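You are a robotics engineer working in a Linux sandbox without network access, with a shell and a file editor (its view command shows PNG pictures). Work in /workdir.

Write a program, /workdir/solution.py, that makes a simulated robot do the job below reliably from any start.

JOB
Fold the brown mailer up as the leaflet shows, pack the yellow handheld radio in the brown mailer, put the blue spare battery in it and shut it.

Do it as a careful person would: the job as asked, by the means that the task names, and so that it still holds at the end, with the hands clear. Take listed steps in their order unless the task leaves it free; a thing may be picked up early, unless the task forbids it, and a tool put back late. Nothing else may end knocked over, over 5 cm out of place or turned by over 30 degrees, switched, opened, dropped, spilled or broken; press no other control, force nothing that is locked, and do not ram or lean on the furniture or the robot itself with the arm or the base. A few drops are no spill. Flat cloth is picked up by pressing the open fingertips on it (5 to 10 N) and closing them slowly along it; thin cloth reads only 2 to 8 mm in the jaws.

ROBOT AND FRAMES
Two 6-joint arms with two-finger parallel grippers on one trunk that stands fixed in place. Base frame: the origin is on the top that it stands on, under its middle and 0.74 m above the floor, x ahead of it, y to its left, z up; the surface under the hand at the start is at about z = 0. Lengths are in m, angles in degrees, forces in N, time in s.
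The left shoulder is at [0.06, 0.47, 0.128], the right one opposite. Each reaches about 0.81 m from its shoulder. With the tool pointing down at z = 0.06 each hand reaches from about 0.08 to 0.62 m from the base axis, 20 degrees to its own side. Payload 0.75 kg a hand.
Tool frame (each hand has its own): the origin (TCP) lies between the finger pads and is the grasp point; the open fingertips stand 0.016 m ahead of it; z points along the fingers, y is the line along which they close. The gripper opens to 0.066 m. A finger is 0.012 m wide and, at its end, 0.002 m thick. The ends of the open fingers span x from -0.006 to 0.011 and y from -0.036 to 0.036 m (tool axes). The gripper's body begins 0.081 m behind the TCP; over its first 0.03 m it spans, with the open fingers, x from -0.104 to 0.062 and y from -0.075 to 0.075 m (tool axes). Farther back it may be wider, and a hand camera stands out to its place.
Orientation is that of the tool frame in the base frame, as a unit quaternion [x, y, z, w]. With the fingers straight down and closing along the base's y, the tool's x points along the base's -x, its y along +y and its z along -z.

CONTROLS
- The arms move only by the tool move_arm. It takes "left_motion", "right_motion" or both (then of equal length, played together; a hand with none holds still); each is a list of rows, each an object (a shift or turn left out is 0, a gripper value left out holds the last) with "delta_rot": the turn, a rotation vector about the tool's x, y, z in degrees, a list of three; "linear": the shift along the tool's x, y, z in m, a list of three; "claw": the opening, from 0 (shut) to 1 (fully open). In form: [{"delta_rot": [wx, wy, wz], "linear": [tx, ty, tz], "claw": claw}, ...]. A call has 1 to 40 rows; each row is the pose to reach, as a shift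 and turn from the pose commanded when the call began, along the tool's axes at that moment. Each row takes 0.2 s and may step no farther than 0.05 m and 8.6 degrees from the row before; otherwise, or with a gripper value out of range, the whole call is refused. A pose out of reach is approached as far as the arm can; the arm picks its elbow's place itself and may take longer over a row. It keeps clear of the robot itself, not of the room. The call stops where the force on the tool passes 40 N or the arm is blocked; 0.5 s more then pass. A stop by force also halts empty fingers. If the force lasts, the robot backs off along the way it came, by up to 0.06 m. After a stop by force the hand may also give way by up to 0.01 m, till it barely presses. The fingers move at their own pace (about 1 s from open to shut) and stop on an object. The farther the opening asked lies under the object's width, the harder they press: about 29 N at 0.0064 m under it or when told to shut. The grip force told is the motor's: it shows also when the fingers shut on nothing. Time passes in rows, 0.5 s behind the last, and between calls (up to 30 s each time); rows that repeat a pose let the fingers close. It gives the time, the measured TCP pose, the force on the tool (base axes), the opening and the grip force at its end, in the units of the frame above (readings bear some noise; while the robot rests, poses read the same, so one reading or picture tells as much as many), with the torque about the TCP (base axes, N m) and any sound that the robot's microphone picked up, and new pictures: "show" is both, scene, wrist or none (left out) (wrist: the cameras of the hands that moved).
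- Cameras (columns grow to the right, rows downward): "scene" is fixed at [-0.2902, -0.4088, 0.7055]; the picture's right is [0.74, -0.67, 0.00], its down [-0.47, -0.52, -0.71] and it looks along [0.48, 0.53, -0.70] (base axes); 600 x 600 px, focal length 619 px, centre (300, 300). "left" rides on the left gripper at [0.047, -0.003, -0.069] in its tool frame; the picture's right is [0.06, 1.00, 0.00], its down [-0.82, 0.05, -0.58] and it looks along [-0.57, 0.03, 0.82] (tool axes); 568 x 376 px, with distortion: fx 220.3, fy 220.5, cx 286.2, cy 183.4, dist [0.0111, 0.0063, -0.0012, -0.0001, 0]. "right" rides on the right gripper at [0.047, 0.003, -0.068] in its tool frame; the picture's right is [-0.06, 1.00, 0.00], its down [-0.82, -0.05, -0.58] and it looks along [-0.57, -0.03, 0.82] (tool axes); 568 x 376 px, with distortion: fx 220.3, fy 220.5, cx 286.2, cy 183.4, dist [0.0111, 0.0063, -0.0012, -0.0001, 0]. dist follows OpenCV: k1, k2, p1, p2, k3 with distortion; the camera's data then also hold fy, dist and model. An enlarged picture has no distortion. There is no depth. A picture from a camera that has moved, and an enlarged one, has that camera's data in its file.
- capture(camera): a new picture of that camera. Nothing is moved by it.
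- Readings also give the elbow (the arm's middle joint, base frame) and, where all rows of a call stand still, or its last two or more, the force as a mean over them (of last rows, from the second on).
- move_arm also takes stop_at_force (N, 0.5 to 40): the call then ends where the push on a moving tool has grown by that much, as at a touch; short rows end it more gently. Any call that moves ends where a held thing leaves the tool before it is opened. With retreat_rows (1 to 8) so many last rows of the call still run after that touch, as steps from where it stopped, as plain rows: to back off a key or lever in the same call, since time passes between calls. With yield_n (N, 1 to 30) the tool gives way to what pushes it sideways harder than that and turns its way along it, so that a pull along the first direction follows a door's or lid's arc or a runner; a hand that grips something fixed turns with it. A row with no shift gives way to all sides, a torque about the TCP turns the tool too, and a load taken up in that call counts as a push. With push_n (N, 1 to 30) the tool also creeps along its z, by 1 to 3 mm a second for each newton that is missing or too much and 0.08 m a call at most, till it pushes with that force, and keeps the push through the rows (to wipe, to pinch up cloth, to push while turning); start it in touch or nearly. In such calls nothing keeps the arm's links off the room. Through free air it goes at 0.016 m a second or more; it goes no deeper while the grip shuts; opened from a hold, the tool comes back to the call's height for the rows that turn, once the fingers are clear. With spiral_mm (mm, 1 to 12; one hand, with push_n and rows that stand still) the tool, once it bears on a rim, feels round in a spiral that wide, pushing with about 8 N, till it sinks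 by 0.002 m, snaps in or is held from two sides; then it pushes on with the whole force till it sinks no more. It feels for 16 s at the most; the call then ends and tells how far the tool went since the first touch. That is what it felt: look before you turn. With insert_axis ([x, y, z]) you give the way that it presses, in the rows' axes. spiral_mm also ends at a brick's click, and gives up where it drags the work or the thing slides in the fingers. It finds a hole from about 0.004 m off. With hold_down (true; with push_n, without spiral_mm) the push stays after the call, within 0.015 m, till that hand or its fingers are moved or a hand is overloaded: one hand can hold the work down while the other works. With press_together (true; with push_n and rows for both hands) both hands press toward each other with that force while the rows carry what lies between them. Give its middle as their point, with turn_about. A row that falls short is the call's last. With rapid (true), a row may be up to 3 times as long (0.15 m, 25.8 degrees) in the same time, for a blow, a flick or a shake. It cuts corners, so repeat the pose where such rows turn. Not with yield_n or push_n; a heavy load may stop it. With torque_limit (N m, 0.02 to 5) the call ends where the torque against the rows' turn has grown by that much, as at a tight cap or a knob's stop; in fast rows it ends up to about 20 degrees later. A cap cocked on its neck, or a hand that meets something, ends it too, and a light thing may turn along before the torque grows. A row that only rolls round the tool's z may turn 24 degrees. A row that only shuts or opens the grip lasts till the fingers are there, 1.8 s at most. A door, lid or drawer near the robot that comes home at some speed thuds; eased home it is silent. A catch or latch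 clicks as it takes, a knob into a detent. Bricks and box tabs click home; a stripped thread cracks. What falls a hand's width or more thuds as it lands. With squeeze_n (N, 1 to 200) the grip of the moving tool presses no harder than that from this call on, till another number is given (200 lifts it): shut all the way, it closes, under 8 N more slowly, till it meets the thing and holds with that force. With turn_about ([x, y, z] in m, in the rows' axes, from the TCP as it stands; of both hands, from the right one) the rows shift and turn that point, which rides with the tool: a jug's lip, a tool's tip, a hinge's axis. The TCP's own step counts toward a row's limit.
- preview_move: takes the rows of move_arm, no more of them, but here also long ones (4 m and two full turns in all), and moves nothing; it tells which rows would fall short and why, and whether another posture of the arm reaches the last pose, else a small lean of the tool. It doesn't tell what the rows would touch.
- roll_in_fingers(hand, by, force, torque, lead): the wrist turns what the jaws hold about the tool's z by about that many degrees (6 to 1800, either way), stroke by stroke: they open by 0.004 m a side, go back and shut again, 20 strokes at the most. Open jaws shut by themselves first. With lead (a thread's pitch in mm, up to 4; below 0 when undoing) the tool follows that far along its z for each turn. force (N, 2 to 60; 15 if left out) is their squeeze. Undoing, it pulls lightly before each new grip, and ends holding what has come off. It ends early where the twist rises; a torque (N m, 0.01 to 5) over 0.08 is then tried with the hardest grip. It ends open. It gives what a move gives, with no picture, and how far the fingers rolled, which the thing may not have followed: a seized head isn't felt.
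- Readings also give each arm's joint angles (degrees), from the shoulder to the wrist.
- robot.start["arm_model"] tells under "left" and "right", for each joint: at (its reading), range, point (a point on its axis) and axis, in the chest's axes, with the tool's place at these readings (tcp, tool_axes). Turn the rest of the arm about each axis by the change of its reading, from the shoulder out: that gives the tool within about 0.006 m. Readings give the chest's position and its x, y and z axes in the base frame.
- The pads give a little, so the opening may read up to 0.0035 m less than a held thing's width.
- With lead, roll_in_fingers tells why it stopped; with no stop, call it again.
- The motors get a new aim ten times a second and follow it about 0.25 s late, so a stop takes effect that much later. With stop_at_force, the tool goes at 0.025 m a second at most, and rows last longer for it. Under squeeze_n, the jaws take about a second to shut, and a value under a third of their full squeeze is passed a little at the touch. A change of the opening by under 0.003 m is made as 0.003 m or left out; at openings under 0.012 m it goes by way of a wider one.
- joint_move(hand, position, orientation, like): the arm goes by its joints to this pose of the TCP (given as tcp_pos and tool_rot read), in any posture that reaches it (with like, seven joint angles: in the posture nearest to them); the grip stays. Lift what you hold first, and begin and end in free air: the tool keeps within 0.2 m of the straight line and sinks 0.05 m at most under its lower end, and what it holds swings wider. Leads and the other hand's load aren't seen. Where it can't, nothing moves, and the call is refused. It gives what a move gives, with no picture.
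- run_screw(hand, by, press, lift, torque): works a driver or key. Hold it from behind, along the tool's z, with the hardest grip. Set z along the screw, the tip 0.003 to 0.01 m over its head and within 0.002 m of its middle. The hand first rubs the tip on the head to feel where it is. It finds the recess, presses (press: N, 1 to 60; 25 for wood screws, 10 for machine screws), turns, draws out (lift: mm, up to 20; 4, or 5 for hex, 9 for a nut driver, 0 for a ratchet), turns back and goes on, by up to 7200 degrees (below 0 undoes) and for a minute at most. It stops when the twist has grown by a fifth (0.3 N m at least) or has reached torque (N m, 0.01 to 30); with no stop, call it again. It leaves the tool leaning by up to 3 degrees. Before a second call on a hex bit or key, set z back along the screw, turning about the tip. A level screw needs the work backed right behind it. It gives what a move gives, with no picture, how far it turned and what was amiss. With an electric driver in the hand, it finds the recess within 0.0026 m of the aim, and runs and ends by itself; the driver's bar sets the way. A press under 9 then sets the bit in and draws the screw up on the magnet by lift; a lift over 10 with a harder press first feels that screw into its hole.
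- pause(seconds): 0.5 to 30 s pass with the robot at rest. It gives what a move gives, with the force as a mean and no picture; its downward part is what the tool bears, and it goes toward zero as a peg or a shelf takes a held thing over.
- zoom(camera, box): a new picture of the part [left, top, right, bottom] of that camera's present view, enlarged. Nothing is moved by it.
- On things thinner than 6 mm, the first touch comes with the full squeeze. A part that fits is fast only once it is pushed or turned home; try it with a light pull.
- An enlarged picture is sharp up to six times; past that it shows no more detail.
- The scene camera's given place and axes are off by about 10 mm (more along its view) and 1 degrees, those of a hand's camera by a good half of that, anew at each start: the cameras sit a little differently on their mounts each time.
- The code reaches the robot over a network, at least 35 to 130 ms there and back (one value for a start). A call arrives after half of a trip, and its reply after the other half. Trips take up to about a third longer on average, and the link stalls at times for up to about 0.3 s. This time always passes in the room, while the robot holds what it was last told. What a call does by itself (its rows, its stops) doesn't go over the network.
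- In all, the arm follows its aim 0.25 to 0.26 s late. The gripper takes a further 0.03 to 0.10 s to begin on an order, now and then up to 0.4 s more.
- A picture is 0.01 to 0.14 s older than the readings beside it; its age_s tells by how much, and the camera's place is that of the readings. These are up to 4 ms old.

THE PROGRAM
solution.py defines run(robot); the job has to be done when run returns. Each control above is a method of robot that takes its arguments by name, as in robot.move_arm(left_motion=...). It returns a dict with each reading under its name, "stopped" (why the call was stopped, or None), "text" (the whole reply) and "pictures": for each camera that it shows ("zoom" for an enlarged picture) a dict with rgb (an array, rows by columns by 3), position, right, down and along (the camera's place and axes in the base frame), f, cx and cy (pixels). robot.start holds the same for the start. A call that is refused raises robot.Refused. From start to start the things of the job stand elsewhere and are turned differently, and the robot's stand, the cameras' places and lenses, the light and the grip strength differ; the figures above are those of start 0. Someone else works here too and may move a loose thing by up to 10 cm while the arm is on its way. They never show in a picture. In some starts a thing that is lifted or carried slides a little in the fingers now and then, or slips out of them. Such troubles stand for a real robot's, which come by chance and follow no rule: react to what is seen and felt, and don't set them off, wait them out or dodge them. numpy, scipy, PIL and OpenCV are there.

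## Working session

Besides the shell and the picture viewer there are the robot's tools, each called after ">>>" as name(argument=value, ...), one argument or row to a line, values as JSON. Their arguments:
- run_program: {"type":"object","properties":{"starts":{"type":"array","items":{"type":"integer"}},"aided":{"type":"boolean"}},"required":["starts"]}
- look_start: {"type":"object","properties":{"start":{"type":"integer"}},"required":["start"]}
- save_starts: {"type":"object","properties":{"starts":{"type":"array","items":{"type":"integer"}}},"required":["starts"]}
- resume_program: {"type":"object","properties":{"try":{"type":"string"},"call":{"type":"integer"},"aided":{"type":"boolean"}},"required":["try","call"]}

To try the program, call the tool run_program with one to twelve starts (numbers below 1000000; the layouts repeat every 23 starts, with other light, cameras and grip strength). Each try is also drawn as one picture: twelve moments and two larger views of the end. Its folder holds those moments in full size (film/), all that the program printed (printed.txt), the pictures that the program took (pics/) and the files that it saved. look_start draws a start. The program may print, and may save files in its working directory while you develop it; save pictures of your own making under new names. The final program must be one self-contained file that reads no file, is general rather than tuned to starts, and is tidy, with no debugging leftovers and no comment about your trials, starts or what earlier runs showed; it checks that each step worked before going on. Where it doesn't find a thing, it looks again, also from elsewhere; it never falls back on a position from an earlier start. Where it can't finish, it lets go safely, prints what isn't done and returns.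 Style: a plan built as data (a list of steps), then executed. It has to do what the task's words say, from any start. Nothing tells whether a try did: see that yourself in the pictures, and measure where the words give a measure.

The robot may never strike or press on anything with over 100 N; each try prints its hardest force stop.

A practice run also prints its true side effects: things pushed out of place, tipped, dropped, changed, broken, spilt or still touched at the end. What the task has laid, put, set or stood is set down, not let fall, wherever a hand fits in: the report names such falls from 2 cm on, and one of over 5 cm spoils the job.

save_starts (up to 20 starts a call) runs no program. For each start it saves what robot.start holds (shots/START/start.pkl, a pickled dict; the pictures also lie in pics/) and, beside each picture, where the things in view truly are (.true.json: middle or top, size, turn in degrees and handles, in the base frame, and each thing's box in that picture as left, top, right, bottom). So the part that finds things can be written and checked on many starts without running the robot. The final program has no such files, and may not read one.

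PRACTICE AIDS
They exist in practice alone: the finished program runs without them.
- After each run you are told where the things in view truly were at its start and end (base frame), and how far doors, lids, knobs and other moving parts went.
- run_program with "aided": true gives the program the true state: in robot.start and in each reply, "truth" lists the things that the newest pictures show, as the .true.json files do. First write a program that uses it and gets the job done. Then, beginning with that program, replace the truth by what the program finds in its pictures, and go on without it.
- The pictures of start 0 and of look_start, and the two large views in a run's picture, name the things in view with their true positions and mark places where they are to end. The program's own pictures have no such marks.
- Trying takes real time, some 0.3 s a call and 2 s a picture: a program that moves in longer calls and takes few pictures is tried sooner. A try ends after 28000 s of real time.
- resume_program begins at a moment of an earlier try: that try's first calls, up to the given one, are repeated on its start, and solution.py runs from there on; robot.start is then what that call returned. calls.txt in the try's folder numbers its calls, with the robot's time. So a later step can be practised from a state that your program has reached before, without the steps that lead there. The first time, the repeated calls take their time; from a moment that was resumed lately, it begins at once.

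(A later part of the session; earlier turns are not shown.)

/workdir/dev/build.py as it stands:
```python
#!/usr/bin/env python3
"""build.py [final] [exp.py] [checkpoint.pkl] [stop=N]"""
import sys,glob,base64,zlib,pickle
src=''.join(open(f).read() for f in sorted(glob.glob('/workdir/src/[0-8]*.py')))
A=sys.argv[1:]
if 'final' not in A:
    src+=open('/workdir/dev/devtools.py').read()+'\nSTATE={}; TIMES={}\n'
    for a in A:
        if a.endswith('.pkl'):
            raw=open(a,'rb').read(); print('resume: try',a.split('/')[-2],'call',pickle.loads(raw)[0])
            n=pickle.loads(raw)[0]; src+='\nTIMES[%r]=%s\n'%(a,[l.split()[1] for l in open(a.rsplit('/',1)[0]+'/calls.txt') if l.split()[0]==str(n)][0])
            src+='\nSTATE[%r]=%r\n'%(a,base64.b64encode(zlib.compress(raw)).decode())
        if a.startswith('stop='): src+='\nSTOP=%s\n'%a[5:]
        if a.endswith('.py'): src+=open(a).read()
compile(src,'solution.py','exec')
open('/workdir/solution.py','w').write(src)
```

```bash
cd /workdir && cat dev/devtools.py dev/e51.py dev/sum.sh
```

```text
# ---- development only
import pickle, base64, zlib, time, builtins, inspect, sys
np.set_printoptions(precision=0,suppress=True,linewidth=250)
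_LOG=[None]; DRY=False
def log(*a):
    if DRY or 'NOLOG' in globals(): return builtins.print(*a)
    if _LOG[0] is None: _LOG[0]=open('log.txt','a',buffering=1)
    builtins.print(*a,file=_LOG[0])
def print(*a):
    log('##',*a)
    if not DRY: builtins.print(*a)
class Dev:
    n=0; t=0; T={}; cell=None; pics=0; looks=[]; joints=[]; last={}; reply=None
_call=Rig.call
def _devcall(self,control,**a):
    r=_call(self,control,**a); Dev.n+=1; Dev.t=r.get('time_s',Dev.t)
    if 'left_tcp_pos' in r: Dev.reply=r
    if control=='capture': Dev.pics+=1
    if control in('move_arm','joint_move') and not DRY:
        for h,x in self.arms.items():
            if h+'_motion' in a or a.get('hand')==h:
                Dev.joints.append(dict(n=Dev.n,h=h,who=who(('move','swing','<module>','<lambda>','w','play','call','command')),control=control,rapid=a.get('rapid'),aim=x.aim.copy(),q=x.q.copy(),goal=x.goal_q.copy(),sag=x.sag(x.q),lean=x.lean.copy(),trim=x.trim.copy(),
                    force=x.goal.force.copy(),held=x.held,F=r[h+'_contact_force'],T=r[h+'_ft_torque'],rows=a.get(h+'_motion',[])[-3:]))
    for t in r.get('truth',[]) or []:
        t['n']=Dev.n; Dev.T[t['name'].replace('brown mailer ','')]=t
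    extra=[l[:150] for l in r['text'].split('\n') if l and not l.startswith(('time_s','left_','right_','chest','left joints','right joints','stops so far'))]
    if extra and control in('move_arm','joint_move'): log('   !!',Dev.n,extra)
    return r
Rig.call=_devcall
def short(k): return k.replace('left ','L').replace('right ','R').replace(' wall','').replace(' flap','').replace('lid wing','wing').replace('back ear','be').replace('front ear','fe').replace('wall ','').replace('spine','top')
def truth(every=False):
    o=[]
    for k,t in sorted(Dev.T.items()):
        if 'now' in t: v=round(t['now']); s=f"{short(k)}={v}"; ch=abs(v-Dev.last.get(k,0))>=2
        elif k in('brown mailer','yellow handheld radio','blue spare battery'):
            v=np.array([*(1e3*np.array(t['centre'])),t['yaw']+90*(k[1]=='r'),t['tilt']]).round(); s=k.split()[-1][:3]+str(v.astype(int).tolist()).replace(' ',''); ch=np.abs(v-Dev.last.get(k,v+9)).max()>=2
        else: continue
        if ch or (every and np.any(v)): o.append(s); Dev.last[k]=v
    return ' '.join(o)
def who(skip=('move','swing','<module>','<lambda>','w','carry_out','look','folded','_look')):
    f=sys._getframe(2); o=[]
    while f and len(o)<2:
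        if f.f_code.co_name not in skip: o.append(f.f_code.co_name)
        f=f.f_back
    return '<'.join(o).replace('<run','')
def state(hs):
    c=Dev.cell; o=''
    for h in hs:
        a=c.arms[h]; F=c.mailer.R.T@np.array(Dev.reply[h+'_contact_force']); i=lambda v:','.join(str(int(round(x))) for x in v)
        o+=f" {h[0]}[{i(c.mailer.local(a.point(a.goal.at)))}]e[{i(c.mailer.R.T@a.miss())}]F[{i(F)}]w{a.width:.0f}"
    return o
def logged(name):
    g=getattr(Rig,name)
    def w(self,paths,*a,**k):
        try: return g(self,paths,*a,**k)
        finally:
            if not DRY and Dev.reply: log(f"{Dev.n} {who()}{'~'*(name=='swing')}{state(paths)} > {truth()}")
    setattr(Rig,name,w)
logged('move'); logged('swing')
_view=Cell.view; VIEWS=[]
def view(self,camera):
    v=_view(self,camera); VIEWS.append((Dev.n,camera,v.lens,v.camera())); return v
Cell.view=view
_fit=fit; _E=[]
def fit(*a,**k): _E[:]=_fit(*a,**k); return list(_E)
_search=Outline.search; _S=['']
def search(self,panels):
    b=self.best; r=_search(self,panels); _S[0]=f" OUTLINE+{self.best-b:.0f}" if r else ''; _S.append(panels); del _S[1:-1]; return r
Outline.search=search
_lk=Cell.look
def _look(self,*panels,**k):
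    m=self.mailer; was=m.place.copy(),m.folds.copy(); VIEWS.clear(); _lk(self,*panels,**k); P=_S[-1]
    log(f"{Dev.n} LOOK {who()} {was[0]}->{m.place}",' '.join(f"{short(n)}={m[n]:.0f}" for n in P),'/'.join(f"{e.agreeing().sum()}:{e.expected}" for e in _E)+_S[0],'>',truth())
    Dev.looks.append(dict(n=Dev.n,who=who(),views=list(VIEWS),was=was,now=(m.place.copy(),m.folds.copy()),panels=P,fast=set(self.fast),held={h:a.held for h,a in self.arms.items()},truth={k:dict(t) for k,t in Dev.T.items()}))
Cell.look=_look
_find=Item.find
def find(self,view,floor,middle,reach):
    r=_find(self,view,floor,middle,reach); log(f"{Dev.n} FIND {self.name} {floor} {r} {self.score:.2f} > {truth()}")
    Dev.looks.append(dict(n=Dev.n,who='find',views=VIEWS[-1:],args=(self.name,floor,np.array(middle),reach),now=r,truth={k:dict(t) for k,t in Dev.T.items()})); return r
Item.find=find
def flat(o):
    if isinstance(o,Item): return '@item:'+o.name
    if type(o).__module__==Rig.__module__: return ('@obj',type(o).__name__,flat(o.__dict__))
    if isinstance(o,dict): return {flat(k):flat(v) for k,v in o.items()}
    if isinstance(o,list): return [flat(v) for v in o]
    return o
def unflat(o):
    if isinstance(o,str) and o.startswith('@item:'): return globals()[o[6:].upper()]
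    if isinstance(o,tuple) and len(o)==3 and isinstance(o[0],str) and o[0]=='@obj':
        x=object.__new__(globals()[o[1]]); x.__dict__.update(unflat(o[2])); return x
    if isinstance(o,dict): return {unflat(k):unflat(v) for k,v in o.items()}
    if isinstance(o,list): return [unflat(v) for v in o]
    return o
def checkpoint(index,obj):
    rig=obj.rig; rb=rig.robot; rig.robot=None
    open(f'ck_{index}.pkl','wb').write(pickle.dumps((Dev.n,flat(obj),index))); rig.robot=rb
_co=carry_out
def carry_out(c,step):
    i=[s.name for s in PLAN].index(step.name)
    if not DRY: checkpoint(i,c)
    log(f"== {i} {step.name} call {Dev.n} t {Dev.t:.0f} > {truth(True) if i in(5,9,15,19) else ''}")
    if i>=STOP: return False
    r=_co(c,step)
    if i==0: log('calib',c.mailer.place,'/'.join(f"{e.agreeing().sum()}:{e.expected}" for e in _E),*[a.zero.round(1).tolist() for a in c.arms.values()])
    return r
def restore(robot):
    key=list(STATE)[0]
    if len(STATE)>1:
        key=min(STATE,key=lambda k:abs(TIMES[k]-robot.start['time_s']))
    log('restored',key)
    n,o,*i=pickle.loads(zlib.decompress(base64.b64decode(STATE[key]))); o=unflat(o); o.rig.robot=robot; o.arms=o.rig.arms; [a.__dict__.setdefault(k,v) for a in o.arms.values() for k,v in (('adrift',False),('slack',Arm.FRICTION))]; Dev.n=n; Dev.cell=o
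    return o,(i or [0])[0]
_P=Packer; STOP=99
def run(robot):
    if STATE: c,i=restore(robot)
    else: c,i=_P(robot),0
    Dev.cell=c; left=PLAN[i:]
    try:
        while left and carry_out(c,left[0]): left.pop(0)
        if not DRY: log('== end call',Dev.n,'t',Dev.t,truth(True))
        if STOP==99: c.finish()
        print('LEFT',len(left))
    finally:
        if not DRY: pickle.dump(Dev.looks,open('looks.pkl','wb')); pickle.dump(Dev.joints,open('joints.pkl','wb'))

_st=Folder.steady; _n=[0]
def steady(self,hand):
    _st(self,hand); _n[0]+=1
    if _n[0]==1: self.rig.move({hand:[self.pinch_ear(hand,92,90,force=-8*EZ,deep=True)]},speed=50,rest=1)
Folder.steady=steady
#!/bin/bash
for d in /workdir/runs/$1_start*; do echo "--- ${d##*/}"; grep -h '^##\|^== end\|^calib' $d/log.txt | cut -c1-${2:-260} | uniq -c | sed 's/^ *1 //'; grep -A12 Traceback $d/printed.txt | tail -4; done
```

```bash
cd /workdir && python3 dev/build.py final && wc solution.py && ls runs | tail -30 | tr '\n' ' '
```

```text
 1719 10779 87657 solution.py
060_start20 060_start22 060_start23 060_start4 060_start5 060_start6 061_start1 061_start10 061_start13 061_start15 061_start2 061_start20 061_start22 061_start5 061_start6 061_start7 061_start8 061_start9 062_start5 063_start5 064_start13 064_start15 064_start2 064_start5 064_start6 064_start8 065_start8 066_start15 067_start8 068_start15 
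```

>>> run_program(
  starts=[101,102],
)

```text
start 101: the program ran to its end; ended at 625 s after 382 calls; force stops 0; side effects: none; picture: runs/069_start101/film.png
truly, at the start (base frame, m): brown mailer middle [0.084, 0.143, 0.002], turned -90.0 degrees; yellow handheld radio middle [0.135, -0.225, 0.021], turned -89.0 degrees; brown mailer inside top [0.088, 0.143, 0.003], turned -90.0 degrees; blue spare battery middle [0.034, -0.218, 0.019], turned -96.0 degrees; brown mailer tuck flap middle [0.337, 0.141, 0.002], turned to -0.0 degrees (shut 90.0, open 0.0); mailer leaflet middle [0.554, 0.054, 0.133], turned -106.0 degrees; brown mailer lid middle [0.256, 0.142, 0.002], turned to -0.0 degrees (shut 90.0, open 0.0); brown mailer left lid wing middle [0.256, 0.245, 0.002], turned to 0.0 degrees (shut 90.0, open 0.0); brown mailer right lid wing middle [0.255, 0.038, 0.002], turned to 0.0 degrees (shut 90.0, open 0.0); brown mailer back wall middle [0.171, 0.142, 0.002], turned to -0.0 degrees (shut 90.0, open 0.0); brown mailer left back ear middle [0.17, 0.253, 0.002], turned to 0.0 degrees (shut 90.0, open 0.0); brown mailer right back ear middle [0.169, 0.031, 0.002], turned to 0.0 degrees (shut 90.0, open 0.0); brown mailer right inner wall middle [0.083, -0.052, 0.002], turned to 0.0 degrees (shut 90.0, open 0.0); black job board middle [0.079, -0.22, 0.012], turned -92.0 degrees; brown mailer right wall top middle [0.083, -0.017, 0.002], turned to 0.0 degrees (shut 90.0, open 0.0); brown mailer right outer wall middle [0.083, 0.019, 0.002], turned to -0.0 degrees (shut 90.0, open 0.0)
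truly, at the end (base frame, m): brown mailer middle [0.192, 0.002, 0.002], turned -21.0 degrees; duster middle [0.352, 0.551, 0.018], its own corners [[0.282, 0.526, 0.001], [0.23, 0.578, 0.007], [0.5, 0.556, 0.001], [0.378, 0.436, 0.001]], 28% lying open; black job board middle [0.079, -0.22, 0.012], turned -92.0 degrees; brown mailer right wall top middle [0.274, -0.029, 0.067], turned to 88.4 degrees (shut 90.0, open 0.0); brown mailer back wall middle [0.211, 0.052, 0.034], turned to 91.0 degrees (shut 90.0, open 0.0); brown mailer front wall middle [0.173, -0.049, 0.034], turned to 89.3 degrees (shut 90.0, open 0.0); brown mailer right outer wall middle [0.277, -0.03, 0.034], turned to 89.6 degrees (shut 90.0, open 0.0); brown mailer right inner wall middle [0.27, -0.027, 0.035], turned to 91.0 degrees (shut 90.0, open 0.0); mailer leaflet middle [0.547, 0.098, 0.133], turned -111.0 degrees; brown mailer left wall top middle [0.11, 0.033, 0.067], turned to 89.5 degrees (shut 90.0, open 0.0); brown mailer lid middle [0.192, 0.002, 0.064], turned to 91.5 degrees (shut 90.0, open 0.0); brown mailer left lid wing middle [0.119, 0.031, 0.04], turned to 93.2 degrees (shut 90.0, open 0.0); brown mailer left outer wall middle [0.107, 0.034, 0.034], turned to 89.6 degrees (shut 90.0, open 0.0)
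truly, parts that move: brown mailer tuck flap turns from 90 (shut) to 0 (open) degrees: -0 at the start, -0 to 111.6 on the way, 88.1 at the end; brown mailer lid turns from 90 (shut) to 0 (open) degrees: -0 at the start, -97.4 to 91.5 on the way, 91.5 at the end; brown mailer left lid wing turns from 90 (shut) to 0 (open) degrees: 0 at the start, 0 to 163 on the way, 93.2 at the end; brown mailer right lid wing turns from 90 (shut) to 0 (open) degrees: 0 at the start, 0 to 161.8 on the way, 92.3 at the end; brown mailer back wall turns from 90 (shut) to 0 (open) degrees: -0 at the start, -0 to 140 on the way, 91 at the end; brown mailer left back ear turns from 90 (shut) to 0 (open) degrees: 0 at the start, -7.8 to 148 on the way, 89.5 at the end; brown mailer right back ear turns from 90 (shut) to 0 (open) degrees: 0 at the start, -7.8 to 147.7 on the way, 89.5 at the end; brown mailer right inner wall turns from 90 (shut) to 0 (open) degrees: 0 at the start, 0 to 109.8 on the way, 91 at the end
The mailer is folded, packed and shut.

start 102: the program ran to its end; ended at 643 s after 416 calls; force stops 0; side effects: none; picture: runs/069_start102/film.png
truly, at the start (base frame, m): brown mailer middle [0.162, 0.124, 0.002], turned -78.0 degrees; yellow handheld radio middle [0.207, -0.222, 0.021], turned -86.0 degrees; brown mailer inside top [0.166, 0.124, 0.003], turned -78.0 degrees; blue spare battery middle [0.106, -0.221, 0.019], turned -93.0 degrees; brown mailer lid middle [0.33, 0.158, 0.002], turned to -0.0 degrees (shut 90.0, open 0.0); brown mailer right lid wing middle [0.351, 0.057, 0.002], turned to 0.0 degrees (shut 90.0, open 0.0); brown mailer back wall middle [0.247, 0.141, 0.002], turned to -0.0 degrees (shut 90.0, open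 0.0); brown mailer tuck flap middle [0.41, 0.175, 0.002], turned to -0.0 degrees (shut 90.0, open 0.0); brown mailer right back ear middle [0.268, 0.032, 0.002], turned to 0.0 degrees (shut 90.0, open 0.0); brown mailer left lid wing middle [0.309, 0.26, 0.002], turned to 0.0 degrees (shut 90.0, open 0.0); mailer leaflet middle [0.548, 0.004, 0.133], turned -93.0 degrees; brown mailer left back ear middle [0.223, 0.25, 0.002], turned to 0.0 degrees (shut 90.0, open 0.0); brown mailer right outer wall middle [0.187, 0.003, 0.002], turned to -0.0 degrees (shut 90.0, open 0.0); brown mailer right wall top middle [0.195, -0.032, 0.002], turned to 0.0 degrees (shut 90.0, open 0.0); brown mailer right inner wall middle [0.202, -0.067, 0.002], turned to 0.0 degrees (shut 90.0, open 0.0); black job board middle [0.151, -0.22, 0.012], turned -89.0 degrees
truly, at the end (base frame, m): brown mailer middle [0.191, -0.006, 0.002], turned -19.0 degrees; duster middle [0.352, 0.551, 0.018], its own corners [[0.282, 0.526, 0.001], [0.23, 0.578, 0.007], [0.5, 0.556, 0.001], [0.378, 0.436, 0.001]], 28% lying open; black job board middle [0.151, -0.22, 0.012], turned -89.0 degrees; brown mailer right front ear middle [0.265, -0.063, 0.033], turned to 89.5 degrees (shut 90.0, open 0.0); brown mailer right wall top middle [0.274, -0.034, 0.067], turned to 87.5 degrees (shut 90.0, open 0.0); brown mailer back wall middle [0.208, 0.045, 0.034], turned to 91.0 degrees (shut 90.0, open 0.0); brown mailer front wall middle [0.174, -0.057, 0.034], turned to 89.3 degrees (shut 90.0, open 0.0); brown mailer tuck flap middle [0.175, -0.055, 0.033], turned to 88.1 degrees (shut 90.0, open 0.0); brown mailer right outer wall middle [0.278, -0.035, 0.034], turned to 89.6 degrees (shut 90.0, open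 0.0); brown mailer right inner wall middle [0.271, -0.033, 0.035], turned to 91.9 degrees (shut 90.0, open 0.0); brown mailer lid middle [0.191, -0.006, 0.064], turned to 91.5 degrees (shut 90.0, open 0.0); brown mailer left wall top middle [0.108, 0.022, 0.067], turned to 89.8 degrees (shut 90.0, open 0.0); brown mailer left inner wall middle [0.112, 0.021, 0.035], turned to 89.6 degrees (shut 90.0, open 0.0); brown mailer left outer wall middle [0.105, 0.023, 0.034], turned to 89.6 degrees (shut 90.0, open 0.0)
truly, parts that move: brown mailer lid turns from 90 (shut) to 0 (open) degrees: -0 at the start, -98.1 to 91.5 on the way, 91.5 at the end; brown mailer right lid wing turns from 90 (shut) to 0 (open) degrees: 0 at the start, 0 to 163.1 on the way, 92.8 at the end; brown mailer back wall turns from 90 (shut) to 0 (open) degrees: -0 at the start, -0.1 to 140.3 on the way, 91 at the end; brown mailer tuck flap turns from 90 (shut) to 0 (open) degrees: -0 at the start, -0 to 111.7 on the way, 88.1 at the end; brown mailer right back ear turns from 90 (shut) to 0 (open) degrees: 0 at the start, -8.4 to 146.3 on the way, 89.5 at the end; brown mailer left lid wing turns from 90 (shut) to 0 (open) degrees: 0 at the start, 0 to 159.6 on the way, 90.8 at the end; brown mailer left back ear turns from 90 (shut) to 0 (open) degrees: 0 at the start, -8.4 to 146.5 on the way, 89.5 at the end; brown mailer right outer wall turns from 90 (shut) to 0 (open) degrees: -0 at the start, -0 to 90.4 on the way, 89.6 at the end
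Trouble with the step 'shut the mailer': it is not seen to have worked.
The mailer is folded, packed and shut.
```

View /workdir/runs/069_start102/film.png

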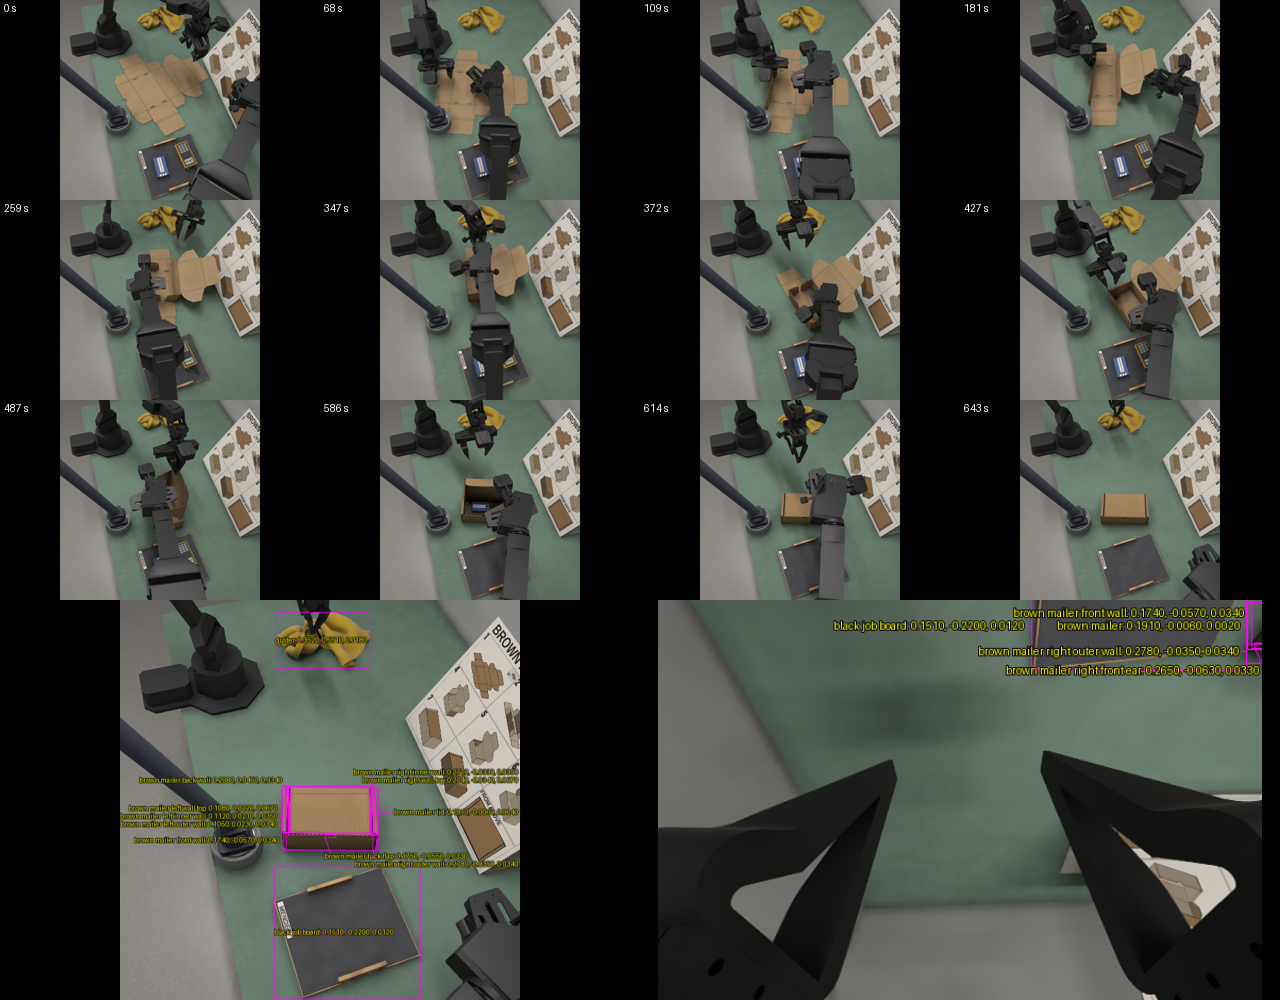

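```bash
cd /workdir && ls runs/069_start102 runs/069_start102/film && tail -40 runs/069_start102/calls.txt | cut -c1-150; ls runs/069_start102/pics | tail -20
```

```text
runs/069_start102:
calls.txt
film
film.png
pics
printed.txt
solution.py

runs/069_start102/film:
00_0s.png
01_68s.png
02_109s.png
03_181s.png
04_259s.png
05_347s.png
06_372s.png
07_427s.png
08_487s.png
09_586s.png
10_614s.png
11_643s.png
377 591.8 s move_arm
378 593.3 s move_arm
379 597.8 s move_arm
380 600.4 s move_arm
381 601.5 s move_arm
382 604.1 s move_arm
383 604.2 s capture
384 604.3 s capture
385 604.4 s capture
386 606.0 s joint_move
387 606.8 s joint_move
388 608.5 s move_arm
389 610.3 s move_arm
390 611.1 s move_arm
391 611.9 s move_arm
392 614.2 s move_arm
393 614.3 s capture
394 614.4 s capture
395 614.5 s capture
396 617.1 s move_arm
397 617.1 s capture
398 617.2 s capture
399 617.3 s capture
400 620.4 s move_arm
401 623.1 s move_arm
402 624.7 s move_arm
403 627.3 s move_arm
404 630.1 s move_arm
405 631.3 s move_arm
406 633.9 s move_arm
407 634.0 s capture
408 634.0 s capture
409 634.1 s capture
410 635.4 s joint_move
411 636.1 s joint_move
412 637.9 s move_arm
413 639.9 s move_arm
414 640.7 s move_arm
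415 641.5 s move_arm
416 643.4 s move_arm
418_scene.json
418_scene.png
426_left.json
426_left.png
427_right.json
427_right.png
428_scene.json
428_scene.png
430_left.json
430_left.png
431_right.json
431_right.png
432_scene.json
432_scene.png
440_left.json
440_left.png
441_right.json
441_right.png
442_scene.json
442_scene.png
```

```bash
cd /workdir && cat dev/tile.py; ls runs/069_start102/pics/*.png | tail -16; python3 dev/tile.py 2>&1 | tail -1
```

```text
import sys
from PIL import Image,ImageDraw
out=sys.argv[1]; cols=int(sys.argv[2]); w=int(sys.argv[3]); f=sys.argv[4:]
ims=[Image.open(x).convert('RGB') for x in f]
ims=[m.resize((w,round(m.size[1]*w/m.size[0])),Image.LANCZOS) for m in ims]
rows=[ims[i:i+cols] for i in range(0,len(ims),cols)]
H=sum(max(m.size[1] for m in r) for r in rows)
W=Image.new('RGB',(w*min(cols,len(ims)),H)); y=0;k=0
for r in rows:
    for i,m in enumerate(r):
        ImageDraw.Draw(m).text((4,4),f[k].split('/')[-1][:-4],fill=(255,255,0)); k+=1
        W.paste(m,(i*w,y))
    y+=max(m.size[1] for m in r)
W.save(out)
runs/069_start102/pics/400_right.png
runs/069_start102/pics/406_left.png
runs/069_start102/pics/407_right.png
runs/069_start102/pics/408_scene.png
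runs/069_start102/pics/416_left.png
runs/069_start102/pics/417_right.png
runs/069_start102/pics/418_scene.png
runs/069_start102/pics/426_left.png
runs/069_start102/pics/427_right.png
runs/069_start102/pics/428_scene.png
runs/069_start102/pics/430_left.png
runs/069_start102/pics/431_right.png
runs/069_start102/pics/432_scene.png
runs/069_start102/pics/440_left.png
runs/069_start102/pics/441_right.png
runs/069_start102/pics/442_scene.png
IndexError: list index out of range
```

```bash
cd /workdir && P=runs/069_start102/pics; python3 dev/tile.py tmp/t.png 3 420 $P/41[678]*.png $P/42[678]*.png $P/43[012]*.png $P/44[012]*.png; sed -n '360,384p' runs/069_start102/calls.txt
```

```text
360 562.6 s move_arm
361 566.6 s move_arm
362 567.5 s move_arm
363 568.5 s move_arm
364 570.5 s move_arm
365 572.0 s move_arm
366 573.4 s move_arm
367 573.5 s capture
368 574.7 s move_arm
369 577.6 s move_arm
370 582.0 s move_arm
371 583.8 s move_arm
372 585.7 s move_arm
373 585.8 s capture
374 585.9 s capture
375 586.0 s capture
376 589.0 s move_arm
377 591.8 s move_arm
378 593.3 s move_arm
379 597.8 s move_arm
380 600.4 s move_arm
381 601.5 s move_arm
382 604.1 s move_arm
383 604.2 s capture
384 604.3 s capture
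```

View /workdir/tmp/t.png

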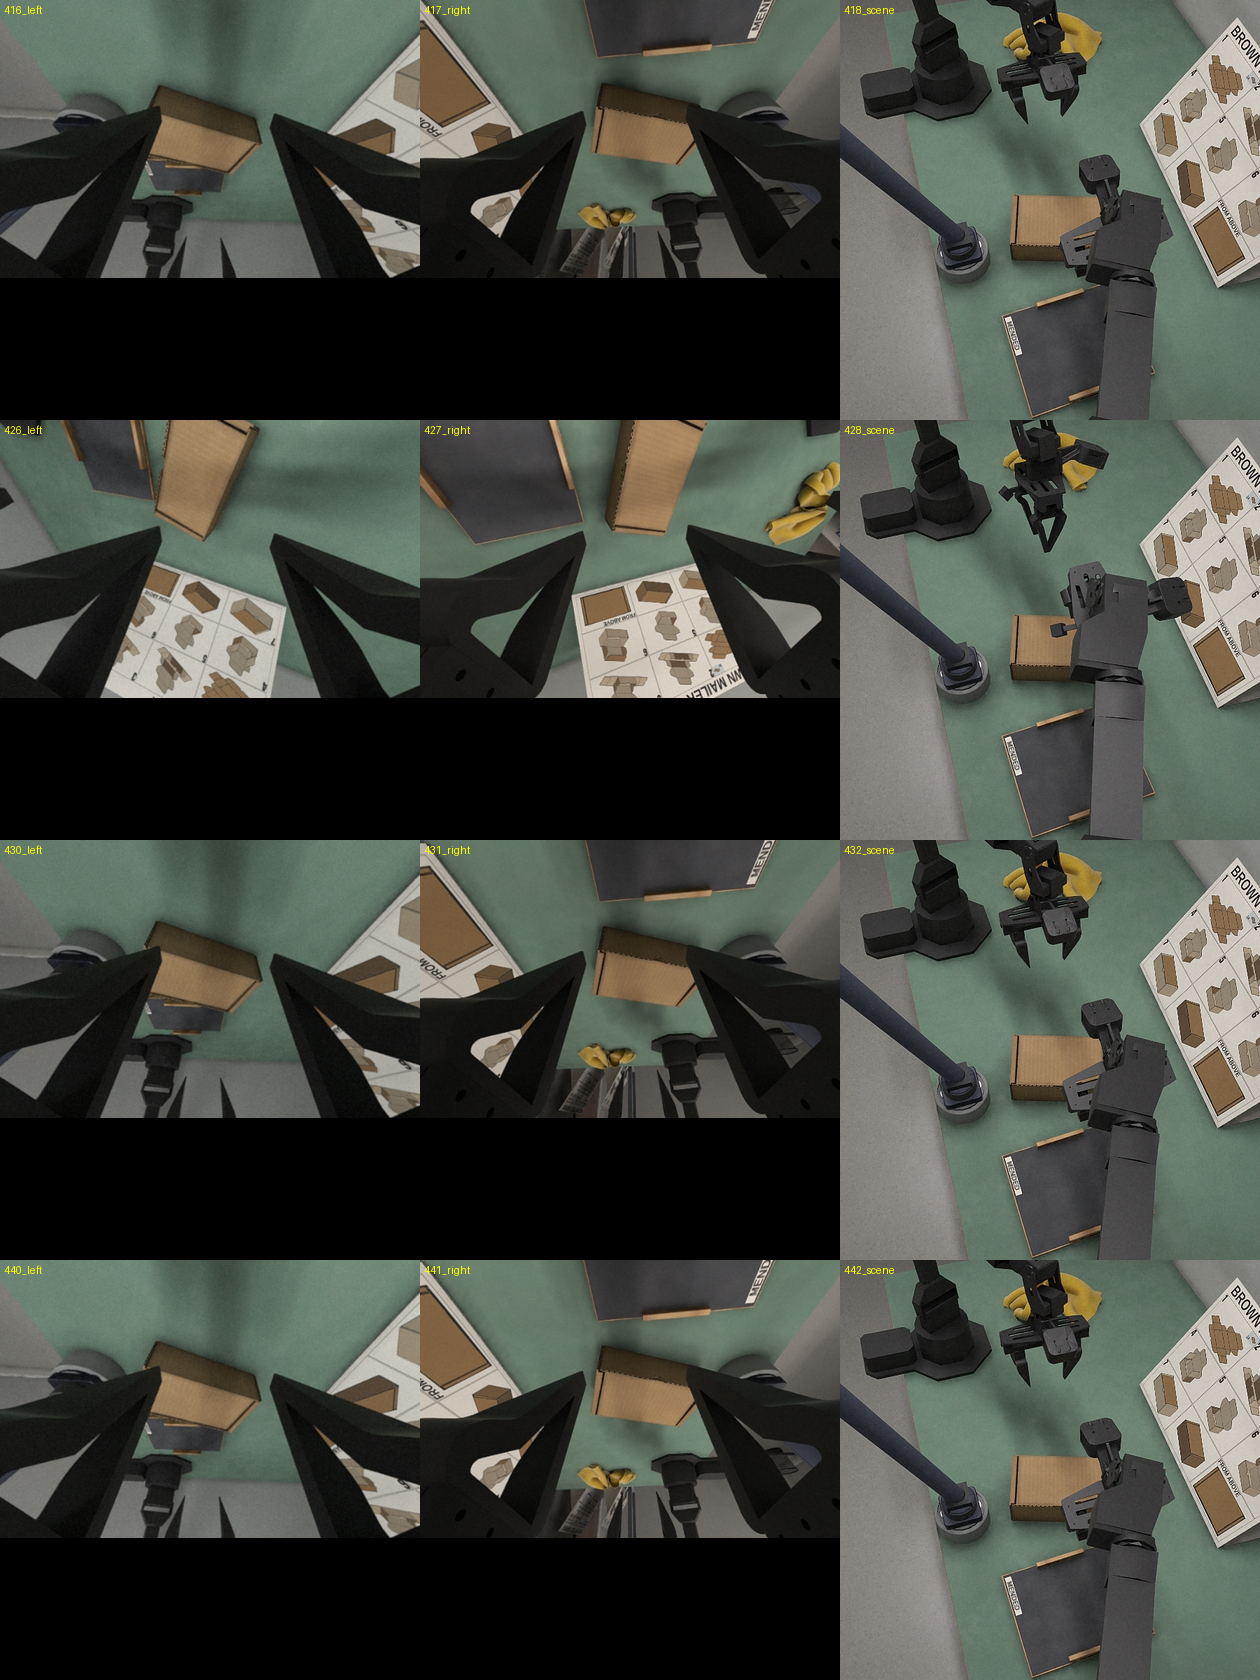

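```bash
cd /workdir && for d in runs/06[014]_start*; do awk '/^== 22/{f=1} f&&/LOOK/' $d/log.txt | cut -c1-200 | sed "s|^|${d##*/} |"; done; for d in runs/064_start5; do awk '/^== 21/{f=1} f' $d/log.txt | cut -c1-220; done
```

```text
060_start12 429 LOOK run<_run_code [197.  -0.  70.]->[194.  -5.  70.] lid=89 tuck=90 142:218/137:232/293:360 > 
060_start16 424 LOOK run<_run_code [194.   5.  70.]->[191.  -2.  70.] lid=90 tuck=90 142:226/150:227/202:297 > 
060_start17 391 LOOK run<_run_code [199.   2.  70.]->[195.  -3.  70.] lid=89 tuck=90 125:216/165:228/115:369 > 
060_start19 376 LOOK run<_run_code [197.   6.  69.]->[193.  -3.  68.] lid=89 tuck=90 129:217/170:229/181:232 > 
060_start23 374 LOOK run<_run_code [200.   7.  70.]->[195.   0.  70.] lid=88 tuck=90 129:216/160:232/285:335 > 
060_start4 443 LOOK run<_run_code [196.   4.  69.]->[193.  -2.  69.] lid=88 tuck=90 146:218/158:230/325:390 > 
064_start13 410 LOOK run<_run_code [200.   1.  70.]->[197.  -4.  70.] lid=89 tuck=90 146:217/144:219/186:261 > 
064_start2 383 LOOK run<_run_code [197.   8.  69.]->[195.   2.  69.] lid=90 tuck=90 161:216/164:215/323:358 > 
064_start5 382 LOOK run<_run_code [201.   4.  70.]->[199.  -3.  69.] lid=89 tuck=90 147:217/154:232/343:388 > 
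064_start6 383 LOOK run<_run_code [196.   5.  69.]->[193.  -1.  68.] lid=88 tuck=90 154:217/180:225/192:234 > 
== 21 bring the lid over call 365 t 603 > 
366 tip_lid~ l[132,1,223]e[0,1,-1]F[-1,0,3]w0 r[-339,-193,204]e[0,2,0]F[2,-2,1]w66 > 
367 tip_lid l[-47,1,132]e[2,1,-4]F[4,4,0]w0 > lid=47 tuck=69
368 tip_lid l[74,0,226]e[1,0,-1]F[-3,-4,2]w0 > lid=7 tuck=54
369 retire<tip_lid~ l[145,44,169]e[1,-1,-1]F[-2,-4,1]w66 r[-137,-57,170]e[2,1,0]F[-4,1,-2]w66 > 
372 LOOK run<_run_code [202.   5.  70.]->[201.   4.  70.] lid=6 tuck=56 131:274/153:309/329:415 > 
== 22 shut the mailer call 372 t 614 > 
373 shut_lid~ l[90,-2,63]e[1,-2,-1]F[0,-1,1]w0 > 
374 shut_lid~ r[16,0,222]e[1,0,0]F[-8,1,-4]w45 > 
375 shut_lid l[59,-1,46]e[2,-1,-2]F[3,3,1]w0 r[19,0,196]e[1,0,-1]F[10,2,3]w45 > 
376 shut_lid r[-41,-2,77]e[4,-2,2]F[-1,-1,7]w46 l[55,-1,47]e[-2,-1,-1]F[6,2,-1]w0 > back=91 lid=61 tuck=121
377 shut_lid r[-11,0,67]e[-3,0,-2]F[-9,-1,19]w65 l[56,-1,47]e[-1,-1,-1]F[1,2,1]w0 > bat[181,4,34,-21,0] mai[195,-5,2,69,0] lid=92 tuck=88 rad[194,-4,14,-20,0]
378 leave<shut_lid l[94,-1,96]e[0,-1,1]F[-3,-4,-2]w0 r[-9,0,129]e[-1,0,1]F[0,-1,-2]w66 > 
379 retire<shut_lid~ l[145,41,172]e[1,-2,2]F[0,0,-2]w66 r[-138,-60,170]e[0,0,0]F[5,-1,1]w66 > 
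382 LOOK run<_run_code [201.   4.  70.]->[199.  -3.  69.] lid=89 tuck=90 147:217/154:232/343:388 > 
== end call 382 t 632.9 back=91 bat[181,4,34,-21,0] mai[195,-5,2,69,0] front=89 Lbe=90 Lfe=90 Linner=90 Lwing=92 Louter=90 Ltop=89 lid=92 Rbe=90 Rfe=90 Rinner=91 Rwing=94 Router=90 Rtop=88 tuck=88 rad[194,-4,14,-20,0]
385 withdraw<finish l[165,49,240]e[-1,1,0]F[0,0,-2]w66 > 
386 withdraw<finish r[-146,-66,237]e[-1,0,-1]F[0,0,-2]w66 > 
387 withdraw<finish~ l[168,50,224]e[0,1,0]F[3,2,-2]w66 > 
388 withdraw<finish~ r[-148,-67,224]e[-1,1,0]F[-4,0,-3]w66 > 
389 finish~ l[385,67,204]e[1,-1,0]F[-1,-3,1]w66 r[-328,-199,203]e[0,1,-1]F[2,-2,2]w66 > 
## LEFT 0
```

```bash
cd /workdir && cut -c1-230 runs/068_start15/log.txt | head -70; echo; awk '/^== 10/{f=1} /^== 11/{f=0} f' runs/064_start5/log.txt | cut -c1-220
```

```text
restored runs/064_start15/ck_10.pkl
== 10 roll the right side over call 193 t 0 > 
194 take<steady~ l[51,87,133]e[0,-1,0]F[-4,2,-1]w30 > back=69 bat[73,-270,19,-85,0] mai[218,136,2,-12,0] Lbe=86 Lfe=86 lid=-51 Rbe=84 Rfe=97 Rinner=8 Router=30 Rtop=6 rad[173,-256,21,-78,0]
197 LOOK take<steady [220. 138. -11.]->[221. 138. -12.] front=85 back=68 lid=-50 Lbe=87 124:270/89:195/317:467 > 
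198 take<steady l[44,87,83]e[0,0,-1]F[0,0,2]w30 > front=85
199 take<steady l[34,86,34]e[-1,-1,-1]F[1,0,4]w2 > mai[218,134,2,-12,0] Lbe=89
200 steady<steady l[24,87,26]e[-1,0,-1]F[3,-2,1]w2 > back=88 mai[218,134,2,-10,0]
201 steady<roll_side l[22,88,24]e[-1,0,-1]F[2,-2,6]w2 > back=92
202 start_roll<roll_side r[0,-223,51]e[0,-1,-1]F[0,0,2]w0 > 
203 roll<start_roll r[0,-76,82]e[0,1,1]F[1,2,5]w28 > mai[218,136,2,-11,0] Rbe=90 Rinner=20 Router=90 Rtop=34
205 LOOK start_roll<roll_side [221. 138. -12.]->[222. 140. -11.]  28:90/148:384 > 
206 roll<start_roll r[-1,-73,71]e[-1,-3,2]F[-2,-10,14]w28 > Rtop=72
207 roll<start_roll r[-1,-73,71]e[-1,-3,10]F[-1,-15,19]w27 > 
   !! 208 ['stopped in row 6 (right hand): the force on the tool passed its limit at 41 N (the readings are from after the stop); the commanded pose is now the me']
208 roll<roll_side r[1,-50,69]e[1,12,58]F[1,5,2]w47 > mai[221,145,2,-12,0] Lbe=92 Rinner=22 Rtop=69
## Trouble with the step 'roll the right side over': a move was stopped: stopped in row 6 (right hand): the force on the tool passed its limit at 41 N (the readings are from after the stop); the commanded pose is now the measured 
211 withdraw<recover r[-2,-83,135]e[-2,0,1]F[0,0,-1]w40 > Rinner=9 Rtop=41
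212 withdraw<recover l[9,92,90]e[0,1,-2]F[0,1,-2]w24 > back=72 Lbe=86 Rbe=84 Router=50
213 withdraw<recover~ l[3,90,224]e[-2,-1,0]F[0,0,-2]w24 > 
214 withdraw<recover~ r[-11,-209,225]e[-1,3,1]F[-1,6,2]w40 > 
215 recover~ l[-25,94,236]e[-1,-1,1]F[2,-2,2]w66 r[18,-126,235]e[0,1,0]F[-1,-4,-1]w66 > 
218 LOOK recover [222. 140. -11.]->[223. 146. -12.] front=83 back=73 lid=-51 153:338/172:349/232:460 > 
219 retire<recover~ l[-31,146,170]e[0,-1,0]F[2,-2,2]w66 r[32,-146,168]e[1,0,-2]F[-1,0,2]w66 > 
222 LOOK rolled [223. 146. -12.]->[223. 146. -12.] front=84 back=72 lid=-51 Router=53 Rtop=-1 Rinner=48 212:373/242:382/293:459 OUTLINE+14690 > 
223 take<steady~ l[43,89,134]e[0,2,0]F[-2,2,0]w30 > 
226 LOOK take<steady [223. 146. -12.]->[224. 147. -12.] front=83 back=72 lid=-51 Lbe=86 122:268/245:380/265:435 > 
227 take<steady l[38,89,84]e[1,1,1]F[0,0,2]w30 > 
228 take<steady l[32,87,32]e[-1,-1,-1]F[0,0,6]w2 > Lbe=89
229 steady<steady l[24,87,26]e[-1,0,-1]F[3,-2,2]w2 > back=87
230 restart_roll<roll_side~ r[1,-150,110]e[1,0,0]F[1,5,0]w66 > 
231 restart_roll<roll_side r[1,-71,81]e[1,-1,-2]F[0,-6,2]w50 > Rbe=90 Rinner=11 Router=90 Rtop=51
232 roll<restart_roll r[0,-76,79]e[0,0,0]F[0,-7,1]w18 > 
234 LOOK restart_roll<roll_side [224. 147. -12.]->[225. 149. -11.]  32:92/141:380 > 
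235 roll<restart_roll r[-2,-82,76]e[-2,3,3]F[-2,1,12]w7 > Rinner=9 Rtop=60
236 roll<restart_roll r[-2,-80,75]e[-2,2,6]F[-1,-6,25]w8 > Rtop=93
   !! 237 ['stopped in row 6 (right hand): the force on the tool passed its limit at 40 N (the readings are from after the stop); the commanded pose is now the me']
237 roll<roll_side r[-2,-50,82]e[-2,12,70]F[-1,-1,5]w41 > mai[221,147,2,-12,0] Rbe=98 Rtop=79
## Trouble with the step 'roll the right side over': a move was stopped: stopped in row 6 (right hand): the force on the tool passed its limit at 40 N (the readings are from after the stop); the commanded pose is now the measured 
240 withdraw<recover r[-5,-87,144]e[-3,0,0]F[-1,0,-2]w41 > Rbe=91 Rtop=53
241 withdraw<recover l[15,86,94]e[1,-1,-1]F[1,0,-3]w24 > back=72 Lbe=86 Rbe=84 Router=51
242 withdraw<recover~ l[11,87,224]e[0,-1,0]F[-1,0,-2]w24 > 
243 withdraw<recover~ r[-13,-219,225]e[-1,1,1]F[1,6,2]w41 > 
244 recover~ l[-24,94,235]e[0,-1,0]F[3,-1,1]w66 r[22,-134,234]e[1,1,-1]F[-1,-6,-2]w66 > 
247 LOOK recover [225. 149. -11.]->[224. 149. -11.] front=83 back=73 lid=-51 162:363/155:343/215:436 > 
248 retire<recover~ l[-30,147,170]e[0,0,0]F[3,-3,2]w66 r[33,-149,169]e[3,-2,-1]F[0,1,2]w66 > 
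251 LOOK rolled [224. 149. -11.]->[224. 150. -11.] front=84 back=72 lid=-50 Router=54 Rtop=-3 Rinner=63 199:372/237:378/264:436 OUTLINE+11750 > 
252 take<hold_front~ l[-66,85,126]e[1,1,0]F[2,-1,1]w33 > 
255 LOOK take<hold_front [224. 150. -11.]->[224. 150. -12.] front=84 back=72 lid=-50 60:278/236:376/257:435 > 
256 take<hold_front l[-63,68,79]e[-1,1,0]F[0,0,2]w33 > 
257 take<hold_front l[-57,51,30]e[0,1,-2]F[1,-1,3]w2 > front=83
258 lean_front<hold_front l[-57,51,31]e[-1,1,-2]F[-2,1,10]w2 > front=86
259 slide<bring l[-57,51,30]e[-1,1,-2]F[0,3,10]w2 > back=69 mai[215,135,2,-11,0]
260 release<take l[-62,79,111]e[0,0,-1]F[-1,0,-2]w23 > 
261 take<steady~ l[43,89,133]e[0,1,0]F[-3,2,-2]w30 > 
264 LOOK take<steady [220. 138. -10.]->[219. 137. -10.] front=84 back=69 lid=-51 Lbe=87 128:273/236:377/293:455 > 
265 take<steady l[42,89,85]e[0,2,1]F[0,-1,0]w30 > 
266 take<steady l[33,87,32]e[-1,0,-2]F[2,0,2]w2 > Lbe=89
267 steady<steady l[24,88,25]e[-1,1,-2]F[4,-2,-1]w2 > back=87
268 restart_roll<roll_side~ r[1,-150,110]e[1,0,0]F[2,4,-1]w66 > 
269 restart_roll<roll_side r[1,-72,83]e[1,-2,0]F[1,-6,0]w50 > Rbe=88 Rinner=11 Router=79 Rtop=67
270 roll<restart_roll r[0,-77,78]e[0,-1,-1]F[-1,-7,0]w18 > Router=87 Rtop=57
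272 LOOK restart_roll<roll_side [219. 137. -10.]->[219. 136.  -9.]  14:92/176:373 > 
273 roll<restart_roll r[-2,-83,76]e[-2,2,2]F[0,3,8]w9 > mai[215,137,2,-10,0] Rinner=9
274 roll<restart_roll r[-2,-81,75]e[-2,1,6]F[-1,-6,27]w9 > Rtop=82
   !! 275 ['stopped in row 7 (right hand): the force on the tool passed its limit at 40 N (the readings are from after the stop); the commanded pose is now the me']
275 roll<roll_side r[-2,-45,81]e[-2,16,69]F[0,4,4]w42 > mai[216,140,2,-10,0] Rbe=90 Router=90 Rtop=67
## Trouble with the step 'roll the right side over': a move was stopped: stopped in row 7 (right hand): the force on the tool passed its limit at 40 N (the readings are from after the stop); the commanded pose is now the measured 
278 withdraw<recover r[-4,-80,143]e[-2,0,0]F[0,0,-2]w42 > Rbe=84 Rtop=53
279 withdraw<recover l[15,92,93]e[1,0,-1]F[1,1,-3]w23 > back=72 Lbe=86 Router=51
280 withdraw<recover~ l[14,91,223]e[2,0,-1]F[1,0,-2]w23 > 

== 10 roll the right side over call 192 t 326 > 
193 take<stand_back~ l[49,88,134]e[1,1,1]F[-3,2,-1]w30 > 
196 LOOK take<stand_back [219. 137. -11.]->[219. 137. -11.] front=84 back=70 lid=-50 Lbe=83 107:249/217:277/284:482 OUTLINE+855 > 
197 take<stand_back l[41,89,85]e[0,1,1]F[1,-1,1]w30 > 
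198 take<stand_back l[33,87,32]e[-1,0,-2]F[2,-1,3]w2 > Lbe=89
199 stand_back<roll_side l[28,88,28]e[0,1,-2]F[3,-2,2]w2 > back=80
200 start_roll<roll_side r[0,-221,51]e[0,1,0]F[0,0,2]w0 > 
201 roll<start_roll r[-2,-82,79]e[-2,-1,-5]F[0,-8,0]w0 > mai[205,150,2,-21,0] Lbe=99 Rbe=93 Rinner=9 Router=91 Rtop=10
202 stand_back<start_roll l[25,90,23]e[1,3,-2]F[2,0,6]w2 > back=92 Rbe=91
203 roll<start_roll r[-4,-76,78]e[-4,1,-3]F[0,2,6]w28 > mai[204,153,2,-22,0] Lbe=101 Rbe=94 Rinner=14 Rtop=29
205 LOOK start_roll<roll_side [219. 137. -11.]->[208. 155. -22.] front=90 back=93 lid=-52 55:115/192:434 OUTLINE+5688 > 
206 roll<start_roll r[3,-71,71]e[3,-1,2]F[2,-11,15]w28 > mai[197,166,2,-30,0] Lbe=109 Rbe=90 Rinner=25 Rtop=69
207 roll<start_roll r[2,-71,54]e[2,-1,-7]F[0,1,6]w26 > mai[196,164,2,-30,0] Rfe=90 Rinner=50 Router=89 Rtop=98
208 roll<roll_side r[-1,-60,12]e[-1,1,0]F[1,-6,0]w32 > Rinner=64
209 roll_side r[5,-87,14]e[5,0,-4]F[0,8,-2]w9 > mai[197,160,2,-27,0] Lbe=106 Rinner=110 Rtop=70
   !! 210 ['heard: click, click']
210 roll_side r[3,-89,4]e[3,-1,-2]F[1,0,19]w10 > front=88 Rinner=100 Rtop=80
211 roll_side r[2,-89,5]e[2,-1,-1]F[0,2,9]w18 > 
212 roll_side r[1,-86,93]e[1,2,-2]F[0,-1,-2]w33 > 
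213 release<retire l[5,75,106]e[0,1,-2]F[0,1,-3]w23 > mai[194,156,2,-26,0] Lbe=86
214 retire<roll_side~ l[-55,140,169]e[0,0,-1]F[3,-2,1]w66 r[75,-178,170]e[1,2,0]F[-1,5,1]w66 > 
217 LOOK rolled [208. 155. -22.]->[197. 157. -26.] front=87 back=91 lid=-50 Router=91 Rtop=86 Rinner=95 178:308/179:319/210:437 > 
```

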